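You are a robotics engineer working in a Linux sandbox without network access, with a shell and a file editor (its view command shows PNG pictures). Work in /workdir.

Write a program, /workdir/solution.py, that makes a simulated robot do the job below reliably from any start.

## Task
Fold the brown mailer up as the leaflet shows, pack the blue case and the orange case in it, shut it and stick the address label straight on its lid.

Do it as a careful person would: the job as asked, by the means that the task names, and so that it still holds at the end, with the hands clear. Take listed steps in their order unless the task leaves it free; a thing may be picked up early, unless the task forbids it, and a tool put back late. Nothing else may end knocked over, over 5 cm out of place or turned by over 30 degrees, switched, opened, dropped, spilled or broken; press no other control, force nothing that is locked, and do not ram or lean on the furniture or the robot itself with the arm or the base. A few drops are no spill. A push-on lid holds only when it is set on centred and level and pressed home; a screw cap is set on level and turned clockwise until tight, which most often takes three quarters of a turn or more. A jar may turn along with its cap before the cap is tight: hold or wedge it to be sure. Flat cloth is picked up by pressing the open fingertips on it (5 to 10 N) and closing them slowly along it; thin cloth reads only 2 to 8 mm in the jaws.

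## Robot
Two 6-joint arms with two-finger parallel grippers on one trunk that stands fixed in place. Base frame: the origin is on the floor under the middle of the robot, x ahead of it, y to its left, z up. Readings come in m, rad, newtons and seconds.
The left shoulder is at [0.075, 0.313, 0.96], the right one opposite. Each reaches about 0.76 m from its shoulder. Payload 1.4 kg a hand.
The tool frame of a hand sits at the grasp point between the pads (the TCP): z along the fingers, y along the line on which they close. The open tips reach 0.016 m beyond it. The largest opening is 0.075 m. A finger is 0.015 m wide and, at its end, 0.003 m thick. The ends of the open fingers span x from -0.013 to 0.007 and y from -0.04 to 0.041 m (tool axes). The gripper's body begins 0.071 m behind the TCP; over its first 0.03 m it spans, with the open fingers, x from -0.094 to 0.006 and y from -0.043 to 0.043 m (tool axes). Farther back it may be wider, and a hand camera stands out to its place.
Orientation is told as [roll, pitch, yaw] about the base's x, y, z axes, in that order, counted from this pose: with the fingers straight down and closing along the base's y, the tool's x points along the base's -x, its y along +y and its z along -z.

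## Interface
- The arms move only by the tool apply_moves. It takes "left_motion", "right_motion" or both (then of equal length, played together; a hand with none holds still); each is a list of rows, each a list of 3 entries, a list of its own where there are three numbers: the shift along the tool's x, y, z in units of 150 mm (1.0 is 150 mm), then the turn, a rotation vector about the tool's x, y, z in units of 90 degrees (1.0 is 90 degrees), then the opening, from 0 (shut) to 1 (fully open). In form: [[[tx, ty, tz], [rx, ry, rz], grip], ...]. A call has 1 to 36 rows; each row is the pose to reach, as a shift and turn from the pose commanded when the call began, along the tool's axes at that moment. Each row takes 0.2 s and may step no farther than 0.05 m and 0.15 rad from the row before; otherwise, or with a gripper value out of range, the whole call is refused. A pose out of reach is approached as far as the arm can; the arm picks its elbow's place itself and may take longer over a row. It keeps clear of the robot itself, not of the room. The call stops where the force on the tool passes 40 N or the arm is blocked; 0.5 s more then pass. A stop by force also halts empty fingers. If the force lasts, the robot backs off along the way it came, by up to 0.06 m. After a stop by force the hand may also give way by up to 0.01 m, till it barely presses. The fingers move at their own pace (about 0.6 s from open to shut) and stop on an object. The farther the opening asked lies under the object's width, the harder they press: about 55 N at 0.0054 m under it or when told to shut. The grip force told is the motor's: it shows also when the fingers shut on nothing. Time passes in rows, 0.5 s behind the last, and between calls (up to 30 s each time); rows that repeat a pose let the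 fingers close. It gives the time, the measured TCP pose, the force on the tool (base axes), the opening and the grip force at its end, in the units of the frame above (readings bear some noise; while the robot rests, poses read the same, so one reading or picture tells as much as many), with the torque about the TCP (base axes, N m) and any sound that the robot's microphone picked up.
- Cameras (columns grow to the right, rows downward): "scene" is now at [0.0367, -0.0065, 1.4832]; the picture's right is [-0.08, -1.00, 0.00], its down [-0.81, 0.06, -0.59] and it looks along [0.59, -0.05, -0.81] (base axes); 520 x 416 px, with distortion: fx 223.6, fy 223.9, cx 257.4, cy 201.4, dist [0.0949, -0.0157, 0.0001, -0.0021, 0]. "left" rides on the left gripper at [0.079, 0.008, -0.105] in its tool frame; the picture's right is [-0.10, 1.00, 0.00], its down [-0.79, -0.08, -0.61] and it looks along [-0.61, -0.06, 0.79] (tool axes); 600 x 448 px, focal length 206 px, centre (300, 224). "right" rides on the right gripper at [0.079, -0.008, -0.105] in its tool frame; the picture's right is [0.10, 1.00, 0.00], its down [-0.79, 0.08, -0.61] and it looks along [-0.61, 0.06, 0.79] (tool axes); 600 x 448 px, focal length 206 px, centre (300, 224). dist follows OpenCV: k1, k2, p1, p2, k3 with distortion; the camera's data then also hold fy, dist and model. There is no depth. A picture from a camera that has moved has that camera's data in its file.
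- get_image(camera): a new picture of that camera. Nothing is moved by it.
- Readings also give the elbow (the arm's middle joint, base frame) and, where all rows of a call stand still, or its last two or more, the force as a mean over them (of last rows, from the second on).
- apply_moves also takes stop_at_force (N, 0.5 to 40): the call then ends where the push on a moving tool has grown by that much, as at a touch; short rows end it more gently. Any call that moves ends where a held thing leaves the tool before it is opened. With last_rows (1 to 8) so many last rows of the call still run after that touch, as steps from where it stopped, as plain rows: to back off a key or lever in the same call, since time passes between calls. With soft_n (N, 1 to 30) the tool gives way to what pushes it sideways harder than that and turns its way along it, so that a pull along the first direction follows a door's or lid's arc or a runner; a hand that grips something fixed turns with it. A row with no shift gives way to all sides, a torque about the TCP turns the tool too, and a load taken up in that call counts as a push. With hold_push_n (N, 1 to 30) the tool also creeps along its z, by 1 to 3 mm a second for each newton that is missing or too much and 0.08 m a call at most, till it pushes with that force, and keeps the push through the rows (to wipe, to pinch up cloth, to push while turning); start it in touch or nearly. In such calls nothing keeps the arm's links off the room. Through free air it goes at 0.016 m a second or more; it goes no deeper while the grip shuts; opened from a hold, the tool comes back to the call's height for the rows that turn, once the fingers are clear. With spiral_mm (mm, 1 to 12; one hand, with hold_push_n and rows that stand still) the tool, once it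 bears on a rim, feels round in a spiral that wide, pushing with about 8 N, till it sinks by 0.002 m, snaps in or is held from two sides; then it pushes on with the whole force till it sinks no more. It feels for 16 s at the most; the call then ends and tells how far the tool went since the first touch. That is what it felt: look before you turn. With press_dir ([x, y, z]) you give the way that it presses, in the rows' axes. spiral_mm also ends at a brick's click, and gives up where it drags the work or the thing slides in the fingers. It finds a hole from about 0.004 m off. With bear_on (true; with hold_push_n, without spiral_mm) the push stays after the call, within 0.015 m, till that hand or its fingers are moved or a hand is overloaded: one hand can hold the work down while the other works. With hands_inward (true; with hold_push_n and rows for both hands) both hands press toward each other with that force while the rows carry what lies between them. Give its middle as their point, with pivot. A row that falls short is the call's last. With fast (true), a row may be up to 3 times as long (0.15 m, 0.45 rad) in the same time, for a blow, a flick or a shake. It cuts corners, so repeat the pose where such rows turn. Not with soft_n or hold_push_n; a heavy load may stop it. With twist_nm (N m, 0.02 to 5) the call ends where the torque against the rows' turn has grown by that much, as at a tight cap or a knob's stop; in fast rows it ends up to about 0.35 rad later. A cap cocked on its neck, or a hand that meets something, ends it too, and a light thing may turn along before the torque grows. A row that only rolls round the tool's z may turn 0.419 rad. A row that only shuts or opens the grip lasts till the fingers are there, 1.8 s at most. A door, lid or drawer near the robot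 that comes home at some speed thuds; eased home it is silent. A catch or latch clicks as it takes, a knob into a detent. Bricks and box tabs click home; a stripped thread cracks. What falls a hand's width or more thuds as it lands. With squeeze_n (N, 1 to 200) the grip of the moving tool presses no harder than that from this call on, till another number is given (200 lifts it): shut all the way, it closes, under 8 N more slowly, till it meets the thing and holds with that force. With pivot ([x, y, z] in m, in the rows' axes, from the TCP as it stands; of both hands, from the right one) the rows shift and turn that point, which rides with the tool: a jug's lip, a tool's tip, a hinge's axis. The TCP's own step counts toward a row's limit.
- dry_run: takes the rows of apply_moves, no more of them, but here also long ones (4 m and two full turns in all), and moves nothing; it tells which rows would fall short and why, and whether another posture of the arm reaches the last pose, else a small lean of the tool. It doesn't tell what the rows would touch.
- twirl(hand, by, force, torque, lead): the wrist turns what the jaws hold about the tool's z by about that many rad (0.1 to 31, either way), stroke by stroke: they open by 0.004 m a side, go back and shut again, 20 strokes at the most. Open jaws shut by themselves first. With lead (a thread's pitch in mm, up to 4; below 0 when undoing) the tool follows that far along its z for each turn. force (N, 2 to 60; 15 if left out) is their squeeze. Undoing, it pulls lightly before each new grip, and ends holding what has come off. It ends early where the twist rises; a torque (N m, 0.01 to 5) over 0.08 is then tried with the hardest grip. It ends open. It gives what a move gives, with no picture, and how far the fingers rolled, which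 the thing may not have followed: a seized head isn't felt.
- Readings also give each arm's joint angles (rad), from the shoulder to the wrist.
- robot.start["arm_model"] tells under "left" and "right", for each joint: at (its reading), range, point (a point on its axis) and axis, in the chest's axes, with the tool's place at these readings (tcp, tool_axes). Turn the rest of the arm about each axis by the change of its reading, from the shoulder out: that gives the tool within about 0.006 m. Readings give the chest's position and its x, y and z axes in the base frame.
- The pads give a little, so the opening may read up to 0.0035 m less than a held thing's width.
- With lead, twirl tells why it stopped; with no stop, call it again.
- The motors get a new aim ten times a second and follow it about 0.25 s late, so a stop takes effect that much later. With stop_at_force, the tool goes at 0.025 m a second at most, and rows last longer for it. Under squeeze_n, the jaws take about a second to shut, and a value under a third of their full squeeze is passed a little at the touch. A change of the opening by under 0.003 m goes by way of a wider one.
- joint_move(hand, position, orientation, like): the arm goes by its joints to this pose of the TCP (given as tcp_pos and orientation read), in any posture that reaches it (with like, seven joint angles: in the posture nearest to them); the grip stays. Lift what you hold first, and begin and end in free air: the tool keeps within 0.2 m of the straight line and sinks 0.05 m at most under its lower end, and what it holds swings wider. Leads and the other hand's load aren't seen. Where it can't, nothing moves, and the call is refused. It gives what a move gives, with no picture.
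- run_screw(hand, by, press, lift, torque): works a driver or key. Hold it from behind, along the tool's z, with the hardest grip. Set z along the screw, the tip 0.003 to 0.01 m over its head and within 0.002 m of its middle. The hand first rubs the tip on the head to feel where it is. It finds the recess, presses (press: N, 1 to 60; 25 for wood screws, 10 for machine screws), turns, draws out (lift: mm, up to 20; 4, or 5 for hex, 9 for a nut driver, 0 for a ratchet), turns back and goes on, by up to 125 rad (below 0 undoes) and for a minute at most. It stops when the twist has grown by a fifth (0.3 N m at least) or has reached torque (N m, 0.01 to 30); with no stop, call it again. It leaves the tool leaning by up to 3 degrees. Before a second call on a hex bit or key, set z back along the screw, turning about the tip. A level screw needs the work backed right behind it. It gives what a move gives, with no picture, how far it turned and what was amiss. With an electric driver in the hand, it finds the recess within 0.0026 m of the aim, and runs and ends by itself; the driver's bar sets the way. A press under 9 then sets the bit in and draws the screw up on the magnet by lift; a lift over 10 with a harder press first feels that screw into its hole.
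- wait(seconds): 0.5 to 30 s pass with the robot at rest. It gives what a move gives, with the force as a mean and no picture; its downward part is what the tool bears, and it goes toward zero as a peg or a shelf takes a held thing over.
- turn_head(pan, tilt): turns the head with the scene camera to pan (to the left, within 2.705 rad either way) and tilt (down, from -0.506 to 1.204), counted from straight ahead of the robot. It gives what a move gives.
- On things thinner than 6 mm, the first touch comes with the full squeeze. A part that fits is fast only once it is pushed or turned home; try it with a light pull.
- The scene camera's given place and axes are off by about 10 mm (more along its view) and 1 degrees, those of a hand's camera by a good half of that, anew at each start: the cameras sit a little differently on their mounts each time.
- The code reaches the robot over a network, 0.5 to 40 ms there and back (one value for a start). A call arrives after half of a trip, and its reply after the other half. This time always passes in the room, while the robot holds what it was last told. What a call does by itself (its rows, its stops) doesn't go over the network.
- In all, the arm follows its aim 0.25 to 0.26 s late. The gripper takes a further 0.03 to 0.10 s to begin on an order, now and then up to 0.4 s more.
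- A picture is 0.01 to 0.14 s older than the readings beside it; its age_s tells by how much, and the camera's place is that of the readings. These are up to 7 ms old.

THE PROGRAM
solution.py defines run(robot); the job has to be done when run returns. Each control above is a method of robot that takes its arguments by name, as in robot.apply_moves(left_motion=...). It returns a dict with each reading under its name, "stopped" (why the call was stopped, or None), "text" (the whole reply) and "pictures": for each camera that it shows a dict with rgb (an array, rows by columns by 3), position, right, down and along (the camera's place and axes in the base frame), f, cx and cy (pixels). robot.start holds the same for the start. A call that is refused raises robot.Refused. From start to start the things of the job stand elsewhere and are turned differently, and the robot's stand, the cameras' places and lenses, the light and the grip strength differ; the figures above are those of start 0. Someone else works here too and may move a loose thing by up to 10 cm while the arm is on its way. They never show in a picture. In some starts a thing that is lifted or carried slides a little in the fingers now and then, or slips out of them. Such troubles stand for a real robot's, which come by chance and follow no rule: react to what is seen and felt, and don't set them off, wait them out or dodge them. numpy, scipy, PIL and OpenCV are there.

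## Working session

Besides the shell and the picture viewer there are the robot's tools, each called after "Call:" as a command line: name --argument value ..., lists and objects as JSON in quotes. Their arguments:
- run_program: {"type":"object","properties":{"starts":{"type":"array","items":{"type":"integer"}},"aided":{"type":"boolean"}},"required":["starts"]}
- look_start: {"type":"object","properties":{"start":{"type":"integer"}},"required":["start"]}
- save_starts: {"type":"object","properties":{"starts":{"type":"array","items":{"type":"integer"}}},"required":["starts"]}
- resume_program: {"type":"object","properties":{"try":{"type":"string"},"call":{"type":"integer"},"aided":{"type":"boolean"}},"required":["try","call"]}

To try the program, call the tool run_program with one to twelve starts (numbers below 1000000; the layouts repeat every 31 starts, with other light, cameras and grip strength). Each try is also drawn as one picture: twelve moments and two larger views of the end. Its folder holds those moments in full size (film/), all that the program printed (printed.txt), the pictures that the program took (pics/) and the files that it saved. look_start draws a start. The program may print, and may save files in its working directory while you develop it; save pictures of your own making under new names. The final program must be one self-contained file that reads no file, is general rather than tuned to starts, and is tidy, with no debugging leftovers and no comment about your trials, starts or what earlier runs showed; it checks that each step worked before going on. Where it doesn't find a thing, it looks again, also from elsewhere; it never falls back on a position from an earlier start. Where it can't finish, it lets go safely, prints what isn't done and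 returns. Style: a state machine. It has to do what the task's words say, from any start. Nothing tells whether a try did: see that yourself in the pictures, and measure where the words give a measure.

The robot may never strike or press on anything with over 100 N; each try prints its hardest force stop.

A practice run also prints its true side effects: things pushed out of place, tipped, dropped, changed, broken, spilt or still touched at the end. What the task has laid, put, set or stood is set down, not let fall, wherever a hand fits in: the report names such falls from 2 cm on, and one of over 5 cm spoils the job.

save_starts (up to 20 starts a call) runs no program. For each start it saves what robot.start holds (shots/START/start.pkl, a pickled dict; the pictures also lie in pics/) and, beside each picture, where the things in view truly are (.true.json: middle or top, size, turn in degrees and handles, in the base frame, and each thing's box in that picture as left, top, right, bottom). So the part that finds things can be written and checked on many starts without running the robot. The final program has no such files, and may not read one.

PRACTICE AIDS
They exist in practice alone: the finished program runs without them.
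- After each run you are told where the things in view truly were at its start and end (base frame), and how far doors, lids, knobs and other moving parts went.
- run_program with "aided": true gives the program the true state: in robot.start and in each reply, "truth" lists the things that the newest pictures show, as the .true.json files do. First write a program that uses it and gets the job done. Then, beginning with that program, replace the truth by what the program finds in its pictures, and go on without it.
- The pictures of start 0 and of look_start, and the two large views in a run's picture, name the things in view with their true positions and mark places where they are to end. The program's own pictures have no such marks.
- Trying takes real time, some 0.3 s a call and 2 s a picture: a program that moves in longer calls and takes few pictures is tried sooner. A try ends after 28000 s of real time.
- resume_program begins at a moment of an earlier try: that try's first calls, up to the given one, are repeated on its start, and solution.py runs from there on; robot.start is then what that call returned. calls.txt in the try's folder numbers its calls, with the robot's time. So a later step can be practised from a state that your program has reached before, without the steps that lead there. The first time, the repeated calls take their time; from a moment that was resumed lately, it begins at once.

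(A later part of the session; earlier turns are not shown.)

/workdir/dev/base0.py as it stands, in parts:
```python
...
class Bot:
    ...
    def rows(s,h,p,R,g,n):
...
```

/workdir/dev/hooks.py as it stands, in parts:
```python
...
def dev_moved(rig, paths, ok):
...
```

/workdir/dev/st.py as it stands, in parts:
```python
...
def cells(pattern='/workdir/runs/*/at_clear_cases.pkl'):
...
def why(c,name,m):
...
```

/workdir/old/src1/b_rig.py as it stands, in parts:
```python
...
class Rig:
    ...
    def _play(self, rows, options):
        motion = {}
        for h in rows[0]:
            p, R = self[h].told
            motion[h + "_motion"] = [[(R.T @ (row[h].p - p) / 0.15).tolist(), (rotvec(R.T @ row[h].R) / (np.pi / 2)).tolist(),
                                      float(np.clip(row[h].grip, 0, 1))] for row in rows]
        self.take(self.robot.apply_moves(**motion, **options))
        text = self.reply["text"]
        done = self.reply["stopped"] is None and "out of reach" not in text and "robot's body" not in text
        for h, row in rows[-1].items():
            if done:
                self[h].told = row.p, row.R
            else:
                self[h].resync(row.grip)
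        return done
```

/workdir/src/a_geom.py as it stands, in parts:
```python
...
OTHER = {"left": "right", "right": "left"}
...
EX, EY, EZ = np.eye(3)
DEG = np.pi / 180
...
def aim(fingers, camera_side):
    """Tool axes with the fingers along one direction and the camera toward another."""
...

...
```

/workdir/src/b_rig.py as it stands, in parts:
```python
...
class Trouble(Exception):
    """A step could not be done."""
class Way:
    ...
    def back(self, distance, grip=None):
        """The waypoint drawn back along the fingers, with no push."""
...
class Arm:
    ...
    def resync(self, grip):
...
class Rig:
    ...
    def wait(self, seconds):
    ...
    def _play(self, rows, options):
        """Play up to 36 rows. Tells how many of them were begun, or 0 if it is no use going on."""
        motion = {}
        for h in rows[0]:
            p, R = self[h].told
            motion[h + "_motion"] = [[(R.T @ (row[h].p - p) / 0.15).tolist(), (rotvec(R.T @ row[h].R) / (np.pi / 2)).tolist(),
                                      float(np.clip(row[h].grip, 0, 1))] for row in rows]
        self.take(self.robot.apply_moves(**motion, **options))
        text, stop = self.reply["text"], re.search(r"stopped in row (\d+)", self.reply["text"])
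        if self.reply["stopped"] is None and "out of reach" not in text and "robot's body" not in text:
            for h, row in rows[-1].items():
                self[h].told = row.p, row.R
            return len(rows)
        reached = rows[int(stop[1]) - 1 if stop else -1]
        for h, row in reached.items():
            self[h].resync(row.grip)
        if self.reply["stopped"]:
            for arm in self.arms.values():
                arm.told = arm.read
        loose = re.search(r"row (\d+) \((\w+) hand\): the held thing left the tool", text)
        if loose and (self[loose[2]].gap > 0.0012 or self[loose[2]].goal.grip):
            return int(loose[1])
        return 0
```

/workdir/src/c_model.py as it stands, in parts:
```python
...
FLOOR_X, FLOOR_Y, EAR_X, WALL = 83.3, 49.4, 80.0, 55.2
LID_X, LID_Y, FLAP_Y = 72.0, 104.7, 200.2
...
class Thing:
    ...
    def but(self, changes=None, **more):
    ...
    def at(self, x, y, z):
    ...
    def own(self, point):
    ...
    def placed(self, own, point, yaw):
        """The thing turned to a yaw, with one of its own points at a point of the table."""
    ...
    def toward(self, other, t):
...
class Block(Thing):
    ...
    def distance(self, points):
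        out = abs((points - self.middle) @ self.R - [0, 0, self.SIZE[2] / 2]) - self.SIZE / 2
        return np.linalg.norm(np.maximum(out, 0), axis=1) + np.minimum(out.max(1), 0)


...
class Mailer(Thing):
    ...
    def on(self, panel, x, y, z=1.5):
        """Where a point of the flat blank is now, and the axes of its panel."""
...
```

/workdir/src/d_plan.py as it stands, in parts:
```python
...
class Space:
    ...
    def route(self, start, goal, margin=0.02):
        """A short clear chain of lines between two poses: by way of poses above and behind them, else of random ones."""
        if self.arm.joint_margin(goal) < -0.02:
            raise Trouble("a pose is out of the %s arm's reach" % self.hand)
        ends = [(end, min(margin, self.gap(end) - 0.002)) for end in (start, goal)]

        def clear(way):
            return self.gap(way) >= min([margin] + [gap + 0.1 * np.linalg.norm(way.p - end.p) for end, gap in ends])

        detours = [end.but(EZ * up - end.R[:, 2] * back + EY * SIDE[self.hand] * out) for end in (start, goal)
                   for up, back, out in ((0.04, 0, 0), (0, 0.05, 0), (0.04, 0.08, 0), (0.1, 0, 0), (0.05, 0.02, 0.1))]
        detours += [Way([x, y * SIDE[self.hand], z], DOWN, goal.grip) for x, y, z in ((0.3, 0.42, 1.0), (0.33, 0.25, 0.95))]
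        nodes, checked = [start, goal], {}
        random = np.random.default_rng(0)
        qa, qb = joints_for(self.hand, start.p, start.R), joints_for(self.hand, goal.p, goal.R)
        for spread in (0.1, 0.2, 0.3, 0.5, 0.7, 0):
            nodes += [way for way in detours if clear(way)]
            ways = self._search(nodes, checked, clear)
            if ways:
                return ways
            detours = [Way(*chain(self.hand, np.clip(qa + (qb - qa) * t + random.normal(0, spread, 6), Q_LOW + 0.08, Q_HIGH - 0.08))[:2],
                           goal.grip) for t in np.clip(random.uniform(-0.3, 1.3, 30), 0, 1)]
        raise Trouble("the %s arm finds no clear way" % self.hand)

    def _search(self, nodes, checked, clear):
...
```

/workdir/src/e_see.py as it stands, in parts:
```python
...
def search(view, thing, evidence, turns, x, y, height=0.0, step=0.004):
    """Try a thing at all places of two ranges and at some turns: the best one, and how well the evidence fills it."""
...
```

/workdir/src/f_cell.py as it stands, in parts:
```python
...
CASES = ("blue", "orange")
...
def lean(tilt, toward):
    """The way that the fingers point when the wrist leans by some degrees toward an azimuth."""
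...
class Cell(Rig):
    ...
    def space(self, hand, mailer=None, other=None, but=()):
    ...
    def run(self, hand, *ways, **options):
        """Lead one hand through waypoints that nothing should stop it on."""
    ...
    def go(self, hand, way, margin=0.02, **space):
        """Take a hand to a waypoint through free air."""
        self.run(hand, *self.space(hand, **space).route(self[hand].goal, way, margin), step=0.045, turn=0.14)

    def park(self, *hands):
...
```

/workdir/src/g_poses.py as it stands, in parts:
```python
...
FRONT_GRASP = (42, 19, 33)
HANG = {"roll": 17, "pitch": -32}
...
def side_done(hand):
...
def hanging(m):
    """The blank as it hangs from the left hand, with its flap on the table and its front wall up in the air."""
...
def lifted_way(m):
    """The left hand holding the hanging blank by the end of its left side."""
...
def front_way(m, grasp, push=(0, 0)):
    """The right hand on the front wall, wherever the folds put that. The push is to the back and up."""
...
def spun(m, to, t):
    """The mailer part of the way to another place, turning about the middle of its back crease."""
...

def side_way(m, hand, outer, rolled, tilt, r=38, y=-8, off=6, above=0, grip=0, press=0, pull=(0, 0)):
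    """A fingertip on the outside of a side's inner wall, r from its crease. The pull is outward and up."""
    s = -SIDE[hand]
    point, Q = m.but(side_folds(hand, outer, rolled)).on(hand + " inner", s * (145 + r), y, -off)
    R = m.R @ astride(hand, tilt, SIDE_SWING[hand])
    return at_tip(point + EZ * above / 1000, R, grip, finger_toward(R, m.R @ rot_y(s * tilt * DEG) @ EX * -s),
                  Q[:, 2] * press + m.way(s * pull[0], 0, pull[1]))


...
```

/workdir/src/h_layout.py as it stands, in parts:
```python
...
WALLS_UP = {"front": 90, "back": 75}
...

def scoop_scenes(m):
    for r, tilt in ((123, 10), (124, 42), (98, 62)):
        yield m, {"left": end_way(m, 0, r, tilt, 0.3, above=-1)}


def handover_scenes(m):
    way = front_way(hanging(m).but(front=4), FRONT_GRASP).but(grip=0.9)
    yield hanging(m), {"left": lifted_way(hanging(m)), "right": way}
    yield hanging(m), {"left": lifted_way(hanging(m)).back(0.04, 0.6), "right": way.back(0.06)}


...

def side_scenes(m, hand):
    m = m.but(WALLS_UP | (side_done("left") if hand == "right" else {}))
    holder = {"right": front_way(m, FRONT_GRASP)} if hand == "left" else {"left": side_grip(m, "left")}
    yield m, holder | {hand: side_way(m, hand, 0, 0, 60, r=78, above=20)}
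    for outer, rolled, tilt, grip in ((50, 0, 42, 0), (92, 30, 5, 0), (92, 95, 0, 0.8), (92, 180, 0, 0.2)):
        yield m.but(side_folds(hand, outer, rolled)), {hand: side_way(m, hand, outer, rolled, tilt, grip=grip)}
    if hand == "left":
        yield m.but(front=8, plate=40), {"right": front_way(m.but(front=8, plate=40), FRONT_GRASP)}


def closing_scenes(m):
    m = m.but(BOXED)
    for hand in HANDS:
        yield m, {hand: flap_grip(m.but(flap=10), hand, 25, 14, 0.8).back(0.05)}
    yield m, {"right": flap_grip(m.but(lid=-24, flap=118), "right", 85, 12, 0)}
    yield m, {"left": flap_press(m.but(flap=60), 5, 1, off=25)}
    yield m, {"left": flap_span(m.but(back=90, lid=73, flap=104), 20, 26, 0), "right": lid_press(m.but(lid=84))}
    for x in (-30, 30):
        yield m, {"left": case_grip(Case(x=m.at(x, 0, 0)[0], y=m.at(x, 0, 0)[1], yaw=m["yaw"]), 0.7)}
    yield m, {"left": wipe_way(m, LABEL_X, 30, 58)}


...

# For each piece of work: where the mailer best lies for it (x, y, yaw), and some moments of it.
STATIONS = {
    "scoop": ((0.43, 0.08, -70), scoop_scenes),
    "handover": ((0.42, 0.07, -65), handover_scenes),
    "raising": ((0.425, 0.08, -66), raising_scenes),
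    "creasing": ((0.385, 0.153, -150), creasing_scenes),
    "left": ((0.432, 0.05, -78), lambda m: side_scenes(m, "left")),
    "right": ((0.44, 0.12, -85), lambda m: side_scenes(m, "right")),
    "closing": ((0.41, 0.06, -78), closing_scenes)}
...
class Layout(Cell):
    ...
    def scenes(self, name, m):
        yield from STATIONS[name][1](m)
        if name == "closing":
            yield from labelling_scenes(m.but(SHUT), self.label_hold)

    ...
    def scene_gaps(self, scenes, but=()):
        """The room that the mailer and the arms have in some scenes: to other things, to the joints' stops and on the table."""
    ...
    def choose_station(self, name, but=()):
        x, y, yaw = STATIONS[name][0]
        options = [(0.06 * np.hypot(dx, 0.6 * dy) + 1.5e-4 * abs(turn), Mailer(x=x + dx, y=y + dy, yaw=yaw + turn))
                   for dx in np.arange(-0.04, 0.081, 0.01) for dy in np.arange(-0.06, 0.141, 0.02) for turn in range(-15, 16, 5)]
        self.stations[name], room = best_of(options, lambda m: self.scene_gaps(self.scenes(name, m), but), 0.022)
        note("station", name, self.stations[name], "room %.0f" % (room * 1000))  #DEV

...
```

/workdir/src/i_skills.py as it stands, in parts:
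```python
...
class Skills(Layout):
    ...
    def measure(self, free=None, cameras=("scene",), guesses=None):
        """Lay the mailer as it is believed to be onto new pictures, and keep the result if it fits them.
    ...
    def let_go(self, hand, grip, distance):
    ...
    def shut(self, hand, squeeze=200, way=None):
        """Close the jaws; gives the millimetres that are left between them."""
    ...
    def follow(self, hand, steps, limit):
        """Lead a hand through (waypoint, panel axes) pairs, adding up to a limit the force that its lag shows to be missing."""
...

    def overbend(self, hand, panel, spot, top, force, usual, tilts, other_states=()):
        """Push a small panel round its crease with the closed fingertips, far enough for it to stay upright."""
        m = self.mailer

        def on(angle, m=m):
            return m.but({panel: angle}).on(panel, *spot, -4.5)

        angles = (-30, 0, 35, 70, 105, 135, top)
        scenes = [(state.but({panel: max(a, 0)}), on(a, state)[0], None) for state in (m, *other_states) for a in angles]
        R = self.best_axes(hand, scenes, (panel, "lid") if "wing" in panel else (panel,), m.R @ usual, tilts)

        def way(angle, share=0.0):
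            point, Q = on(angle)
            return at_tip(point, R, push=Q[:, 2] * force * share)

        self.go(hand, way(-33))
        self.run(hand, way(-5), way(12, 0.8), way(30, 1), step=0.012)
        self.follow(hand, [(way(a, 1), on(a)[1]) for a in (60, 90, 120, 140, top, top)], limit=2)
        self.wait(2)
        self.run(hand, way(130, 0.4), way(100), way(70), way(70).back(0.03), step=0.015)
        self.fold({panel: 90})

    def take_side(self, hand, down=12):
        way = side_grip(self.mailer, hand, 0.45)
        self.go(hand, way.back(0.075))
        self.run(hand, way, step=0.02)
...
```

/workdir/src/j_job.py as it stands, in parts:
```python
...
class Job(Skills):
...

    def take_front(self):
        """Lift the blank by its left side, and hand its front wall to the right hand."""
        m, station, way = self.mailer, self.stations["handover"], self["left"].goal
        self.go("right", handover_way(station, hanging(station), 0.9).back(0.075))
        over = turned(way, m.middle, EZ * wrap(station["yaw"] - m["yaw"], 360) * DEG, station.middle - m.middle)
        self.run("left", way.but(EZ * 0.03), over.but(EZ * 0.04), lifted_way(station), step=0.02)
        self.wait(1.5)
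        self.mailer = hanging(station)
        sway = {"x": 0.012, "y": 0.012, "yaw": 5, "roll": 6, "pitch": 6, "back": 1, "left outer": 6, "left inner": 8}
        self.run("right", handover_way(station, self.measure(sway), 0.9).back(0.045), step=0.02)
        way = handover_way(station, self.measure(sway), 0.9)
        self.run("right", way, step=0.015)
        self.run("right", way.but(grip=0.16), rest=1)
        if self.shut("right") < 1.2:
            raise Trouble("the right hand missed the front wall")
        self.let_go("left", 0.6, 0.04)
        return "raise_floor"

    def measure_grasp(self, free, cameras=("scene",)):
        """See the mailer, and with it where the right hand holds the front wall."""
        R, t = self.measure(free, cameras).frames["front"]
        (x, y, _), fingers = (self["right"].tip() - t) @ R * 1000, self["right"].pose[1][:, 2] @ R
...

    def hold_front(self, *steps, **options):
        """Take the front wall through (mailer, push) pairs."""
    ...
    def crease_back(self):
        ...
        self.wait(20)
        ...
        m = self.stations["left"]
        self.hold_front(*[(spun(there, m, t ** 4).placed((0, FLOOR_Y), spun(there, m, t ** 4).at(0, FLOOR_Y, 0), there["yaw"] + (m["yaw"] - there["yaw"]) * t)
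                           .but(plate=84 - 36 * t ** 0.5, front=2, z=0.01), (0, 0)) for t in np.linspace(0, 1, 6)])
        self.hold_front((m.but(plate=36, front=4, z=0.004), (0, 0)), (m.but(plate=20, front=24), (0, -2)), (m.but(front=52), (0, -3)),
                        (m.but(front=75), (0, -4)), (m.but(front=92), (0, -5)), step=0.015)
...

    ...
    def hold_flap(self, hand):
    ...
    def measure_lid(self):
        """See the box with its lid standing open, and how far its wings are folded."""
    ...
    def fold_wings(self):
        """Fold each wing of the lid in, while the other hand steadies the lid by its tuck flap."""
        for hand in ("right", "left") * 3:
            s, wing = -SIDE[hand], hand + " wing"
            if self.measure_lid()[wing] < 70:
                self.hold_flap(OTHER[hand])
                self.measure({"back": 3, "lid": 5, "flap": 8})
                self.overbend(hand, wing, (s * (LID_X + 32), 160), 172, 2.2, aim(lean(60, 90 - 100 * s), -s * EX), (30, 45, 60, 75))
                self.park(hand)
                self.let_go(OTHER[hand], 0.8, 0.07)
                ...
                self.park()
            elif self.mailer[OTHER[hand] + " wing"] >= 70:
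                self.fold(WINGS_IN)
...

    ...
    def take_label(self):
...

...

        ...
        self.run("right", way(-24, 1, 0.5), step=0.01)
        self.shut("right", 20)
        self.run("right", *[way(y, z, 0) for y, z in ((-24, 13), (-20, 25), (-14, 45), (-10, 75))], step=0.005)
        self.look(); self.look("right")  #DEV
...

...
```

```bash
cd /workdir; cat > dev/ed.py <<'E'
def sub(f, a, b, n=1):
    f='/workdir/src/'+[x for x in __import__('os').listdir('/workdir/src') if x.startswith(f)][0]
    s=open(f).read(); assert s.count(a)>=1, (f,a); open(f,'w').write(s.replace(a,b) if n==0 else s.replace(a,b,n))
def cut(f, a, b, new):
    f='/workdir/src/'+[x for x in __import__('os').listdir('/workdir/src') if x.startswith(f)][0]
    s=open(f).read(); i=s.index(a); j=s.index(b,i+1) if b else len(s); open(f,'w').write(s[:i]+new+s[j:])
E
python - <<'E'
exec(open('/workdir/dev/ed.py').read())
sub('c','''        out = abs((points - self.middle) @ self.R - [0, 0, self.SIZE[2] / 2]) - self.SIZE / 2
''','''        own = (points - self.middle) @ self.R
        out = np.c_[abs(own[:, :2]) - self.SIZE[:2] / 2, own[:, 2] - self.SIZE[2]]
''')
cut('b','        text, stop = self.reply["text"]','\0' and None,'''        text = self.reply["text"]
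        stop = re.search(r"stopped in row (\\d+)", text)
        short = re.search(r"\\(row (\\d+): [^;]*; short by ([\\d.]+) m and ([\\d.]+) rad", text)
        if not self.reply["stopped"] and not short:
            for h, row in rows[-1].items():
                self[h].told = row.p, row.R
            return len(rows)
        last = int((stop or short)[1]) if stop or short else len(rows)
        for h, row in rows[last - 1].items():
            self[h].resync(row.grip)
        if not self.reply["stopped"]:
            return last if float(short[2]) < 0.02 and float(short[3]) < 0.12 else 0
        for arm in self.arms.values():
            arm.told = arm.read
        loose = re.search(r"\\((\\w+) hand\\): the held thing left the tool", text)
        return last if loose and (self[loose[1]].gap > 0.0012 or self[loose[1]].goal.grip) else 0
''')
sub('g','''def side_way(m, hand''','''def swung_back(m, to, t):
    """The mailer, held by its front wall, part of the way from being creased to another place: it turns first."""
    place = m.placed((0, FLOOR_Y), spun(m, to, t ** 4).at(0, FLOOR_Y, 0), m["yaw"] + (to["yaw"] - m["yaw"]) * t)
    return place.but(plate=84 - 36 * t ** 0.5, front=2, z=0.01)


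def side_way(m, hand''')
cut('h','def handover_scenes(m):','def side_scenes(','''def handover_scenes(m, before):
    way = front_way(hanging(m).but(front=4), FRONT_GRASP).but(grip=0.9)
    yield hanging(m), {"left": lifted_way(hanging(m)), "right": way}
    yield hanging(m), {"left": lifted_way(hanging(m)).back(0.05, 0.6), "right": way.back(0.06)}
    for t in (0.3, 0.6):
        yield before.toward(m, t).but({name: angle * t for name, angle in HANG.items()}, propped=1), {}


def held_up(m):
    """A scene with the mailer in the right hand."""
    return m, {"right": front_way(m, FRONT_GRASP)}


def raising_scenes(m, before):
    for plate, front in ((20, 8), (50, 3), (84, 2)):
        yield held_up(m.but(plate=plate, front=front))
    yield held_up(before.toward(m, 0.6).but(pitch=-25, roll=6, propped=1))


def creasing_scenes(m, before):
    for plate in (84, 115, 150):
        yield held_up(m.but(plate=plate))
    for t in (0.25, 0.5, 0.75):
        yield held_up(spun(before, m, t).but(plate=80, z=0.008))


def left_scenes(m, before):
    yield from side_scenes(m, "left")
    yield held_up(m.but(front=8, plate=36))
    for t in (0.3, 0.6, 0.8, 1):
        yield held_up(swung_back(before, m, t))


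def right_scenes(m, before):
    yield from side_scenes(m, "right")
    yield before.toward(m, 0.5).but(WALLS_UP | side_done("left"), z=0.012), {}


''')
sub('h','''    if hand == "left":
        yield m.but(front=8, plate=40), {"right": front_way(m.but(front=8, plate=40), FRONT_GRASP)}
''','')
sub('h','def scoop_scenes(m):','def scoop_scenes(m, before):')
sub('h','def closing_scenes(m):','def closing_scenes(m, before):')
sub('h','lambda m: side_scenes(m, "left")','left_scenes')
sub('h','lambda m: side_scenes(m, "right")','right_scenes')
sub('h','and some moments of it.','and some moments of it and of the way there.')
sub('h','''        yield from STATIONS[name][1](m)
''','''        names = list(STATIONS)
        yield from STATIONS[name][1](m, self.stations.get(names[names.index(name) - 1]))
''')
sub('h','''for dx in np.arange(-0.04, 0.081, 0.01) for dy in np.arange(-0.06, 0.141, 0.02) for turn in range(-15, 16, 5)]''',
 '''for dx in np.arange(-0.075, 0.08, 0.015) for dy in np.arange(-0.125, 0.13, 0.025) for turn in range(-35, 22, 7)]''')
sub('h','self.scene_gaps(self.scenes(name, m), but), 0.022)','self.scene_gaps(self.scenes(name, m), but), 0.025)')
cut('j','    def take_front(self):','    def measure_grasp(','''    def take_front(self):
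        """Lift the blank by its left side, and hand its front wall to the right hand."""
        self.park("right")
        self.mailer = hanging(self.stations["handover"])
        start, end = self["left"].goal, lifted_way(self.mailer)
        self.run("left", start.but(EZ * 0.03), start.toward(end, 0.25).but(EZ * 0.02), end, step=0.02)
        self.wait(1)
        sway = {"x": 0.012, "y": 0.012, "yaw": 5, "roll": 5, "pitch": 5, "back": 2, "left outer": 6, "left inner": 8}
        self.go("right", front_way(self.measure(sway).but(front=4), FRONT_GRASP).back(0.055, 0.9))
        way = front_way(self.measure(sway).but(front=4), FRONT_GRASP)
        self.run("right", way.back(0.04, 0.9), way.but(grip=0.9), step=0.015)
        self.run("right", way.but(grip=0.16), rest=1)
        if self.shut("right") < 1.2:
            raise Trouble("the right hand missed the front wall")
        self.let_go("left", 0.6, 0.05)
        return "raise_floor"

''')
cut('j','''        self.hold_front(*[(spun(there, m, t ** 4)''','''        self.hold_front((m.but(plate=36''','''        self.hold_front(*[(swung_back(there, m, t), (0, 0)) for t in np.linspace(0, 1, 6)])
''')
# wings: further over, the holder bears against the push
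sub('i','''    def overbend(self, hand, panel, spot, top, force, usual, tilts, other_states=()):''','''    def overbend(self, hand, panel, spot, top, force, usual, tilts, other_states=(), counter=None):''')
sub('i','''        self.follow(hand, [(way(a, 1), on(a)[1]) for a in (60, 90, 120, 140, top, top)], limit=2)
        self.wait(2)
''','''        self.follow(hand, [(way(a, 1), on(a)[1]) for a in (60, 90, 120, 140, top, top)], limit=2)
        if counter:
            self.run(OTHER[hand], counter)
        self.wait(2)
        dev_moved(self, {}, True)  #DEV
        if counter:
            self.run(OTHER[hand], counter.but(push=-3 * EZ))
''')
sub('j','''            if self.measure_lid()[wing] < 70:
                self.hold_flap(OTHER[hand])
                self.measure({"back": 3, "lid": 5, "flap": 8})
                self.overbend(hand, wing, (s * (LID_X + 32), 160), 172, 2.2, aim(lean(60, 90 - 100 * s), -s * EX), (30, 45, 60, 75))
''','''            enough = 94 if turn < 4 else 90
            if self.measure_lid()[wing] < enough:
                self.hold_flap(OTHER[hand])
                m = self.measure({"back": 3, "lid": 5, "flap": 8})
                self.overbend(hand, wing, (s * (LID_X + 32), 160), 178, 2.2, aim(lean(60, 90 - 100 * s), -s * EX), (30, 45, 60, 75),
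                              counter=self[OTHER[hand]].goal.but(push=m.way(0, -2.5, -3)))
''')
sub('j','''        for hand in ("right", "left") * 3:''','''        for turn, hand in enumerate(("right", "left") * 3):''')
sub('j','''            elif self.mailer[OTHER[hand] + " wing"] >= 70:''','''            elif self.mailer[OTHER[hand] + " wing"] >= enough:''')
sub('j','''        self.shut("right", 20)
        self.run("right", *[way(y, z, 0) for y, z in ((-24, 13), (-20, 25), (-14, 45), (-10, 75))], step=0.005)''','''        self.shut("right", 20, way(-11 - 13 * np.cos(self.label_rise * DEG), 13 * np.sin(self.label_rise * DEG), 0))
        self.run("right", *[way(y, z, 0) for y, z in ((-22, 15), (-20, 25), (-14, 45), (-10, 75))], step=0.005)''')
sub('f','''        self.run(hand, *self.space(hand, **space).route(self[hand].goal, way, margin), step=0.045, turn=0.14)''','''        space, start = self.space(hand, **space), self[hand].goal
        ways = space.route(start, way, margin) or space.route(start, way, margin / 3) or space.route(start, way, -0.003)
        if not ways:
            raise Trouble("the %s arm finds no clear way" % hand)
        self.run(hand, *ways, step=0.045, turn=0.14)''')
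sub('d','''        raise Trouble("the %s arm finds no clear way" % self.hand)
''','')
E
cat > /tmp/a.py <<'E'
exec(open('/workdir/dev/st.py').read().split("if __name__")[0])
note=lambda *a:None
for s,c in cells():
    if s%2!=int(sys.argv[1]): continue
    t=time.time(); o=[]
    for name in STATIONS:
        c.choose_station(name,but=CASES); m=c.stations[name]; o.append('%s(%.0f %.0f %.0f) %s'%(name[:2],m['x']*1e3,m['y']*1e3,m['yaw'],why(c,name,m)))
    print(s,*o,'%.0fs'%(time.time()-t))
E
python /tmp/a.py 0 & python /tmp/a.py 1; wait
```

```text
0 sc(445 5 -77)  ha(420 70 -65)  ra(410 -20 -52)  cr(385 153 -150)  le(432 25 -78)  ri(440 120 -85)  cl(485 110 -78)  9s
2 sc(385 -20 -91)  ha(405 70 -65)  ra(380 30 -45)  cr(385 153 -150)  le(402 -75 -85)  ri(440 145 -85)  cl(485 85 -78)  16s
4 sc(430 80 -91)  ha(420 70 -65)  ra(425 55 -66) rtru0 -4 rfee0 5 mfee0 8 cr(385 153 -150)  le(432 50 -106)  ri(380 220 -85)  cl(470 85 -78)  9s
8 sc(430 55 -70)  ha(420 70 -65)  ra(440 105 -73) rJ2 -4 rtru0 -2 cr(385 153 -150)  le(447 50 -71) ltru0 14 ri(410 220 -71)  cl(485 60 -71)  16s
10 sc(370 55 -84)  ha(375 45 -72)  ra(365 80 -45) rfee0 10 rtru0 11 cr(385 153 -150)  le(387 125 -85) lben0 8 mben5 10 ri(425 195 -71)  cl(470 60 -64)  17s
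22 sc(445 -45 -70)  ha(420 70 -65)  ra(410 -45 -52)  cr(385 153 -150)  le(432 -50 -78)  ri(440 120 -85)  cl(485 85 -78)  13s
1 sc(400 55 -77)  ha(420 70 -65)  ra(380 30 -45)  cr(385 153 -150)  le(417 25 -92)  ri(440 120 -99)  cl(485 110 -78)  15s
3 sc(415 -45 -105)  ha(420 70 -65)  ra(410 -20 -52)  cr(385 153 -150)  le(432 -75 -78)  ri(440 120 -85)  cl(485 35 -71)  12s
5 sc(370 5 -98)  ha(375 95 -65)  ra(380 5 -45)  cr(385 153 -150)  le(372 -25 -92) rtru5 6 mben5 15 ri(440 145 -85)  cl(470 85 -78)  18s
7 sc(415 55 -77)  ha(420 70 -65)  ra(425 30 -59) rtru0 12 rJ2 12 cr(385 153 -150)  le(417 50 -92)  ri(440 120 -99)  cl(485 85 -78)  19s
9 sc(430 80 -91)  ha(420 70 -65)  ra(365 80 -45) rtru0 11 rJ2 14 cr(385 153 -150)  le(432 50 -106)  ri(380 220 -85)  cl(485 110 -78)  22s
11 sc(445 55 -70)  ha(420 70 -65)  ra(440 30 -66) rfee0 4 rtru0 5 mfee0 13 cr(385 153 -150)  le(462 75 -71)  ri(425 145 -99)  cl(485 110 -85)  17s
13 sc(445 -45 -70)  ha(420 70 -65)  ra(410 -45 -52)  cr(385 153 -150)  le(432 -50 -78)  ri(440 120 -85)  cl(485 85 -71)  12s
```

```bash
cd /workdir; ls; wc -l src/*; cat mk.sh; cat l; ls dev
```

```text
__pycache__
dev
l
mk.sh
my
old
pics
runs
shots
solution.py
src
src_bak_1710
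start0
   112 src/a_geom.py
   181 src/b_rig.py
   180 src/c_model.py
   112 src/d_plan.py
   275 src/e_see.py
   227 src/f_cell.py
   133 src/g_poses.py
   225 src/h_layout.py
   256 src/i_skills.py
   438 src/j_job.py
  2139 total
#!/bin/bash
# development build: library + hooks + stdin
cd /workdir; cat - > /tmp/exp.py; cat src/[a-y]_*.py dev/hooks.py /tmp/exp.py > solution.py; python -c "compile(open('solution.py').read(),'s','exec')"
#!/bin/bash
# usage: l [start] [tail n]
d=$(ls -d /workdir/runs/*_start${1:-*}|tail -1); echo $d
cat $d/log.txt | cut -c1-220 | tail -${2:-1000}
base0.py
best.py
cal.py
cal2.py
crop.py
ed.py
fake.py
hooks.py
kin0.py
lay.py
lib.py
opt.py
show.py
st.py
stiff.py
t1.py
t10.py
t2.py
t3.py
t4.py
t5.py
t6.py
t7.py
t8.py
t9.py
view.py
vw.py
x.py
```

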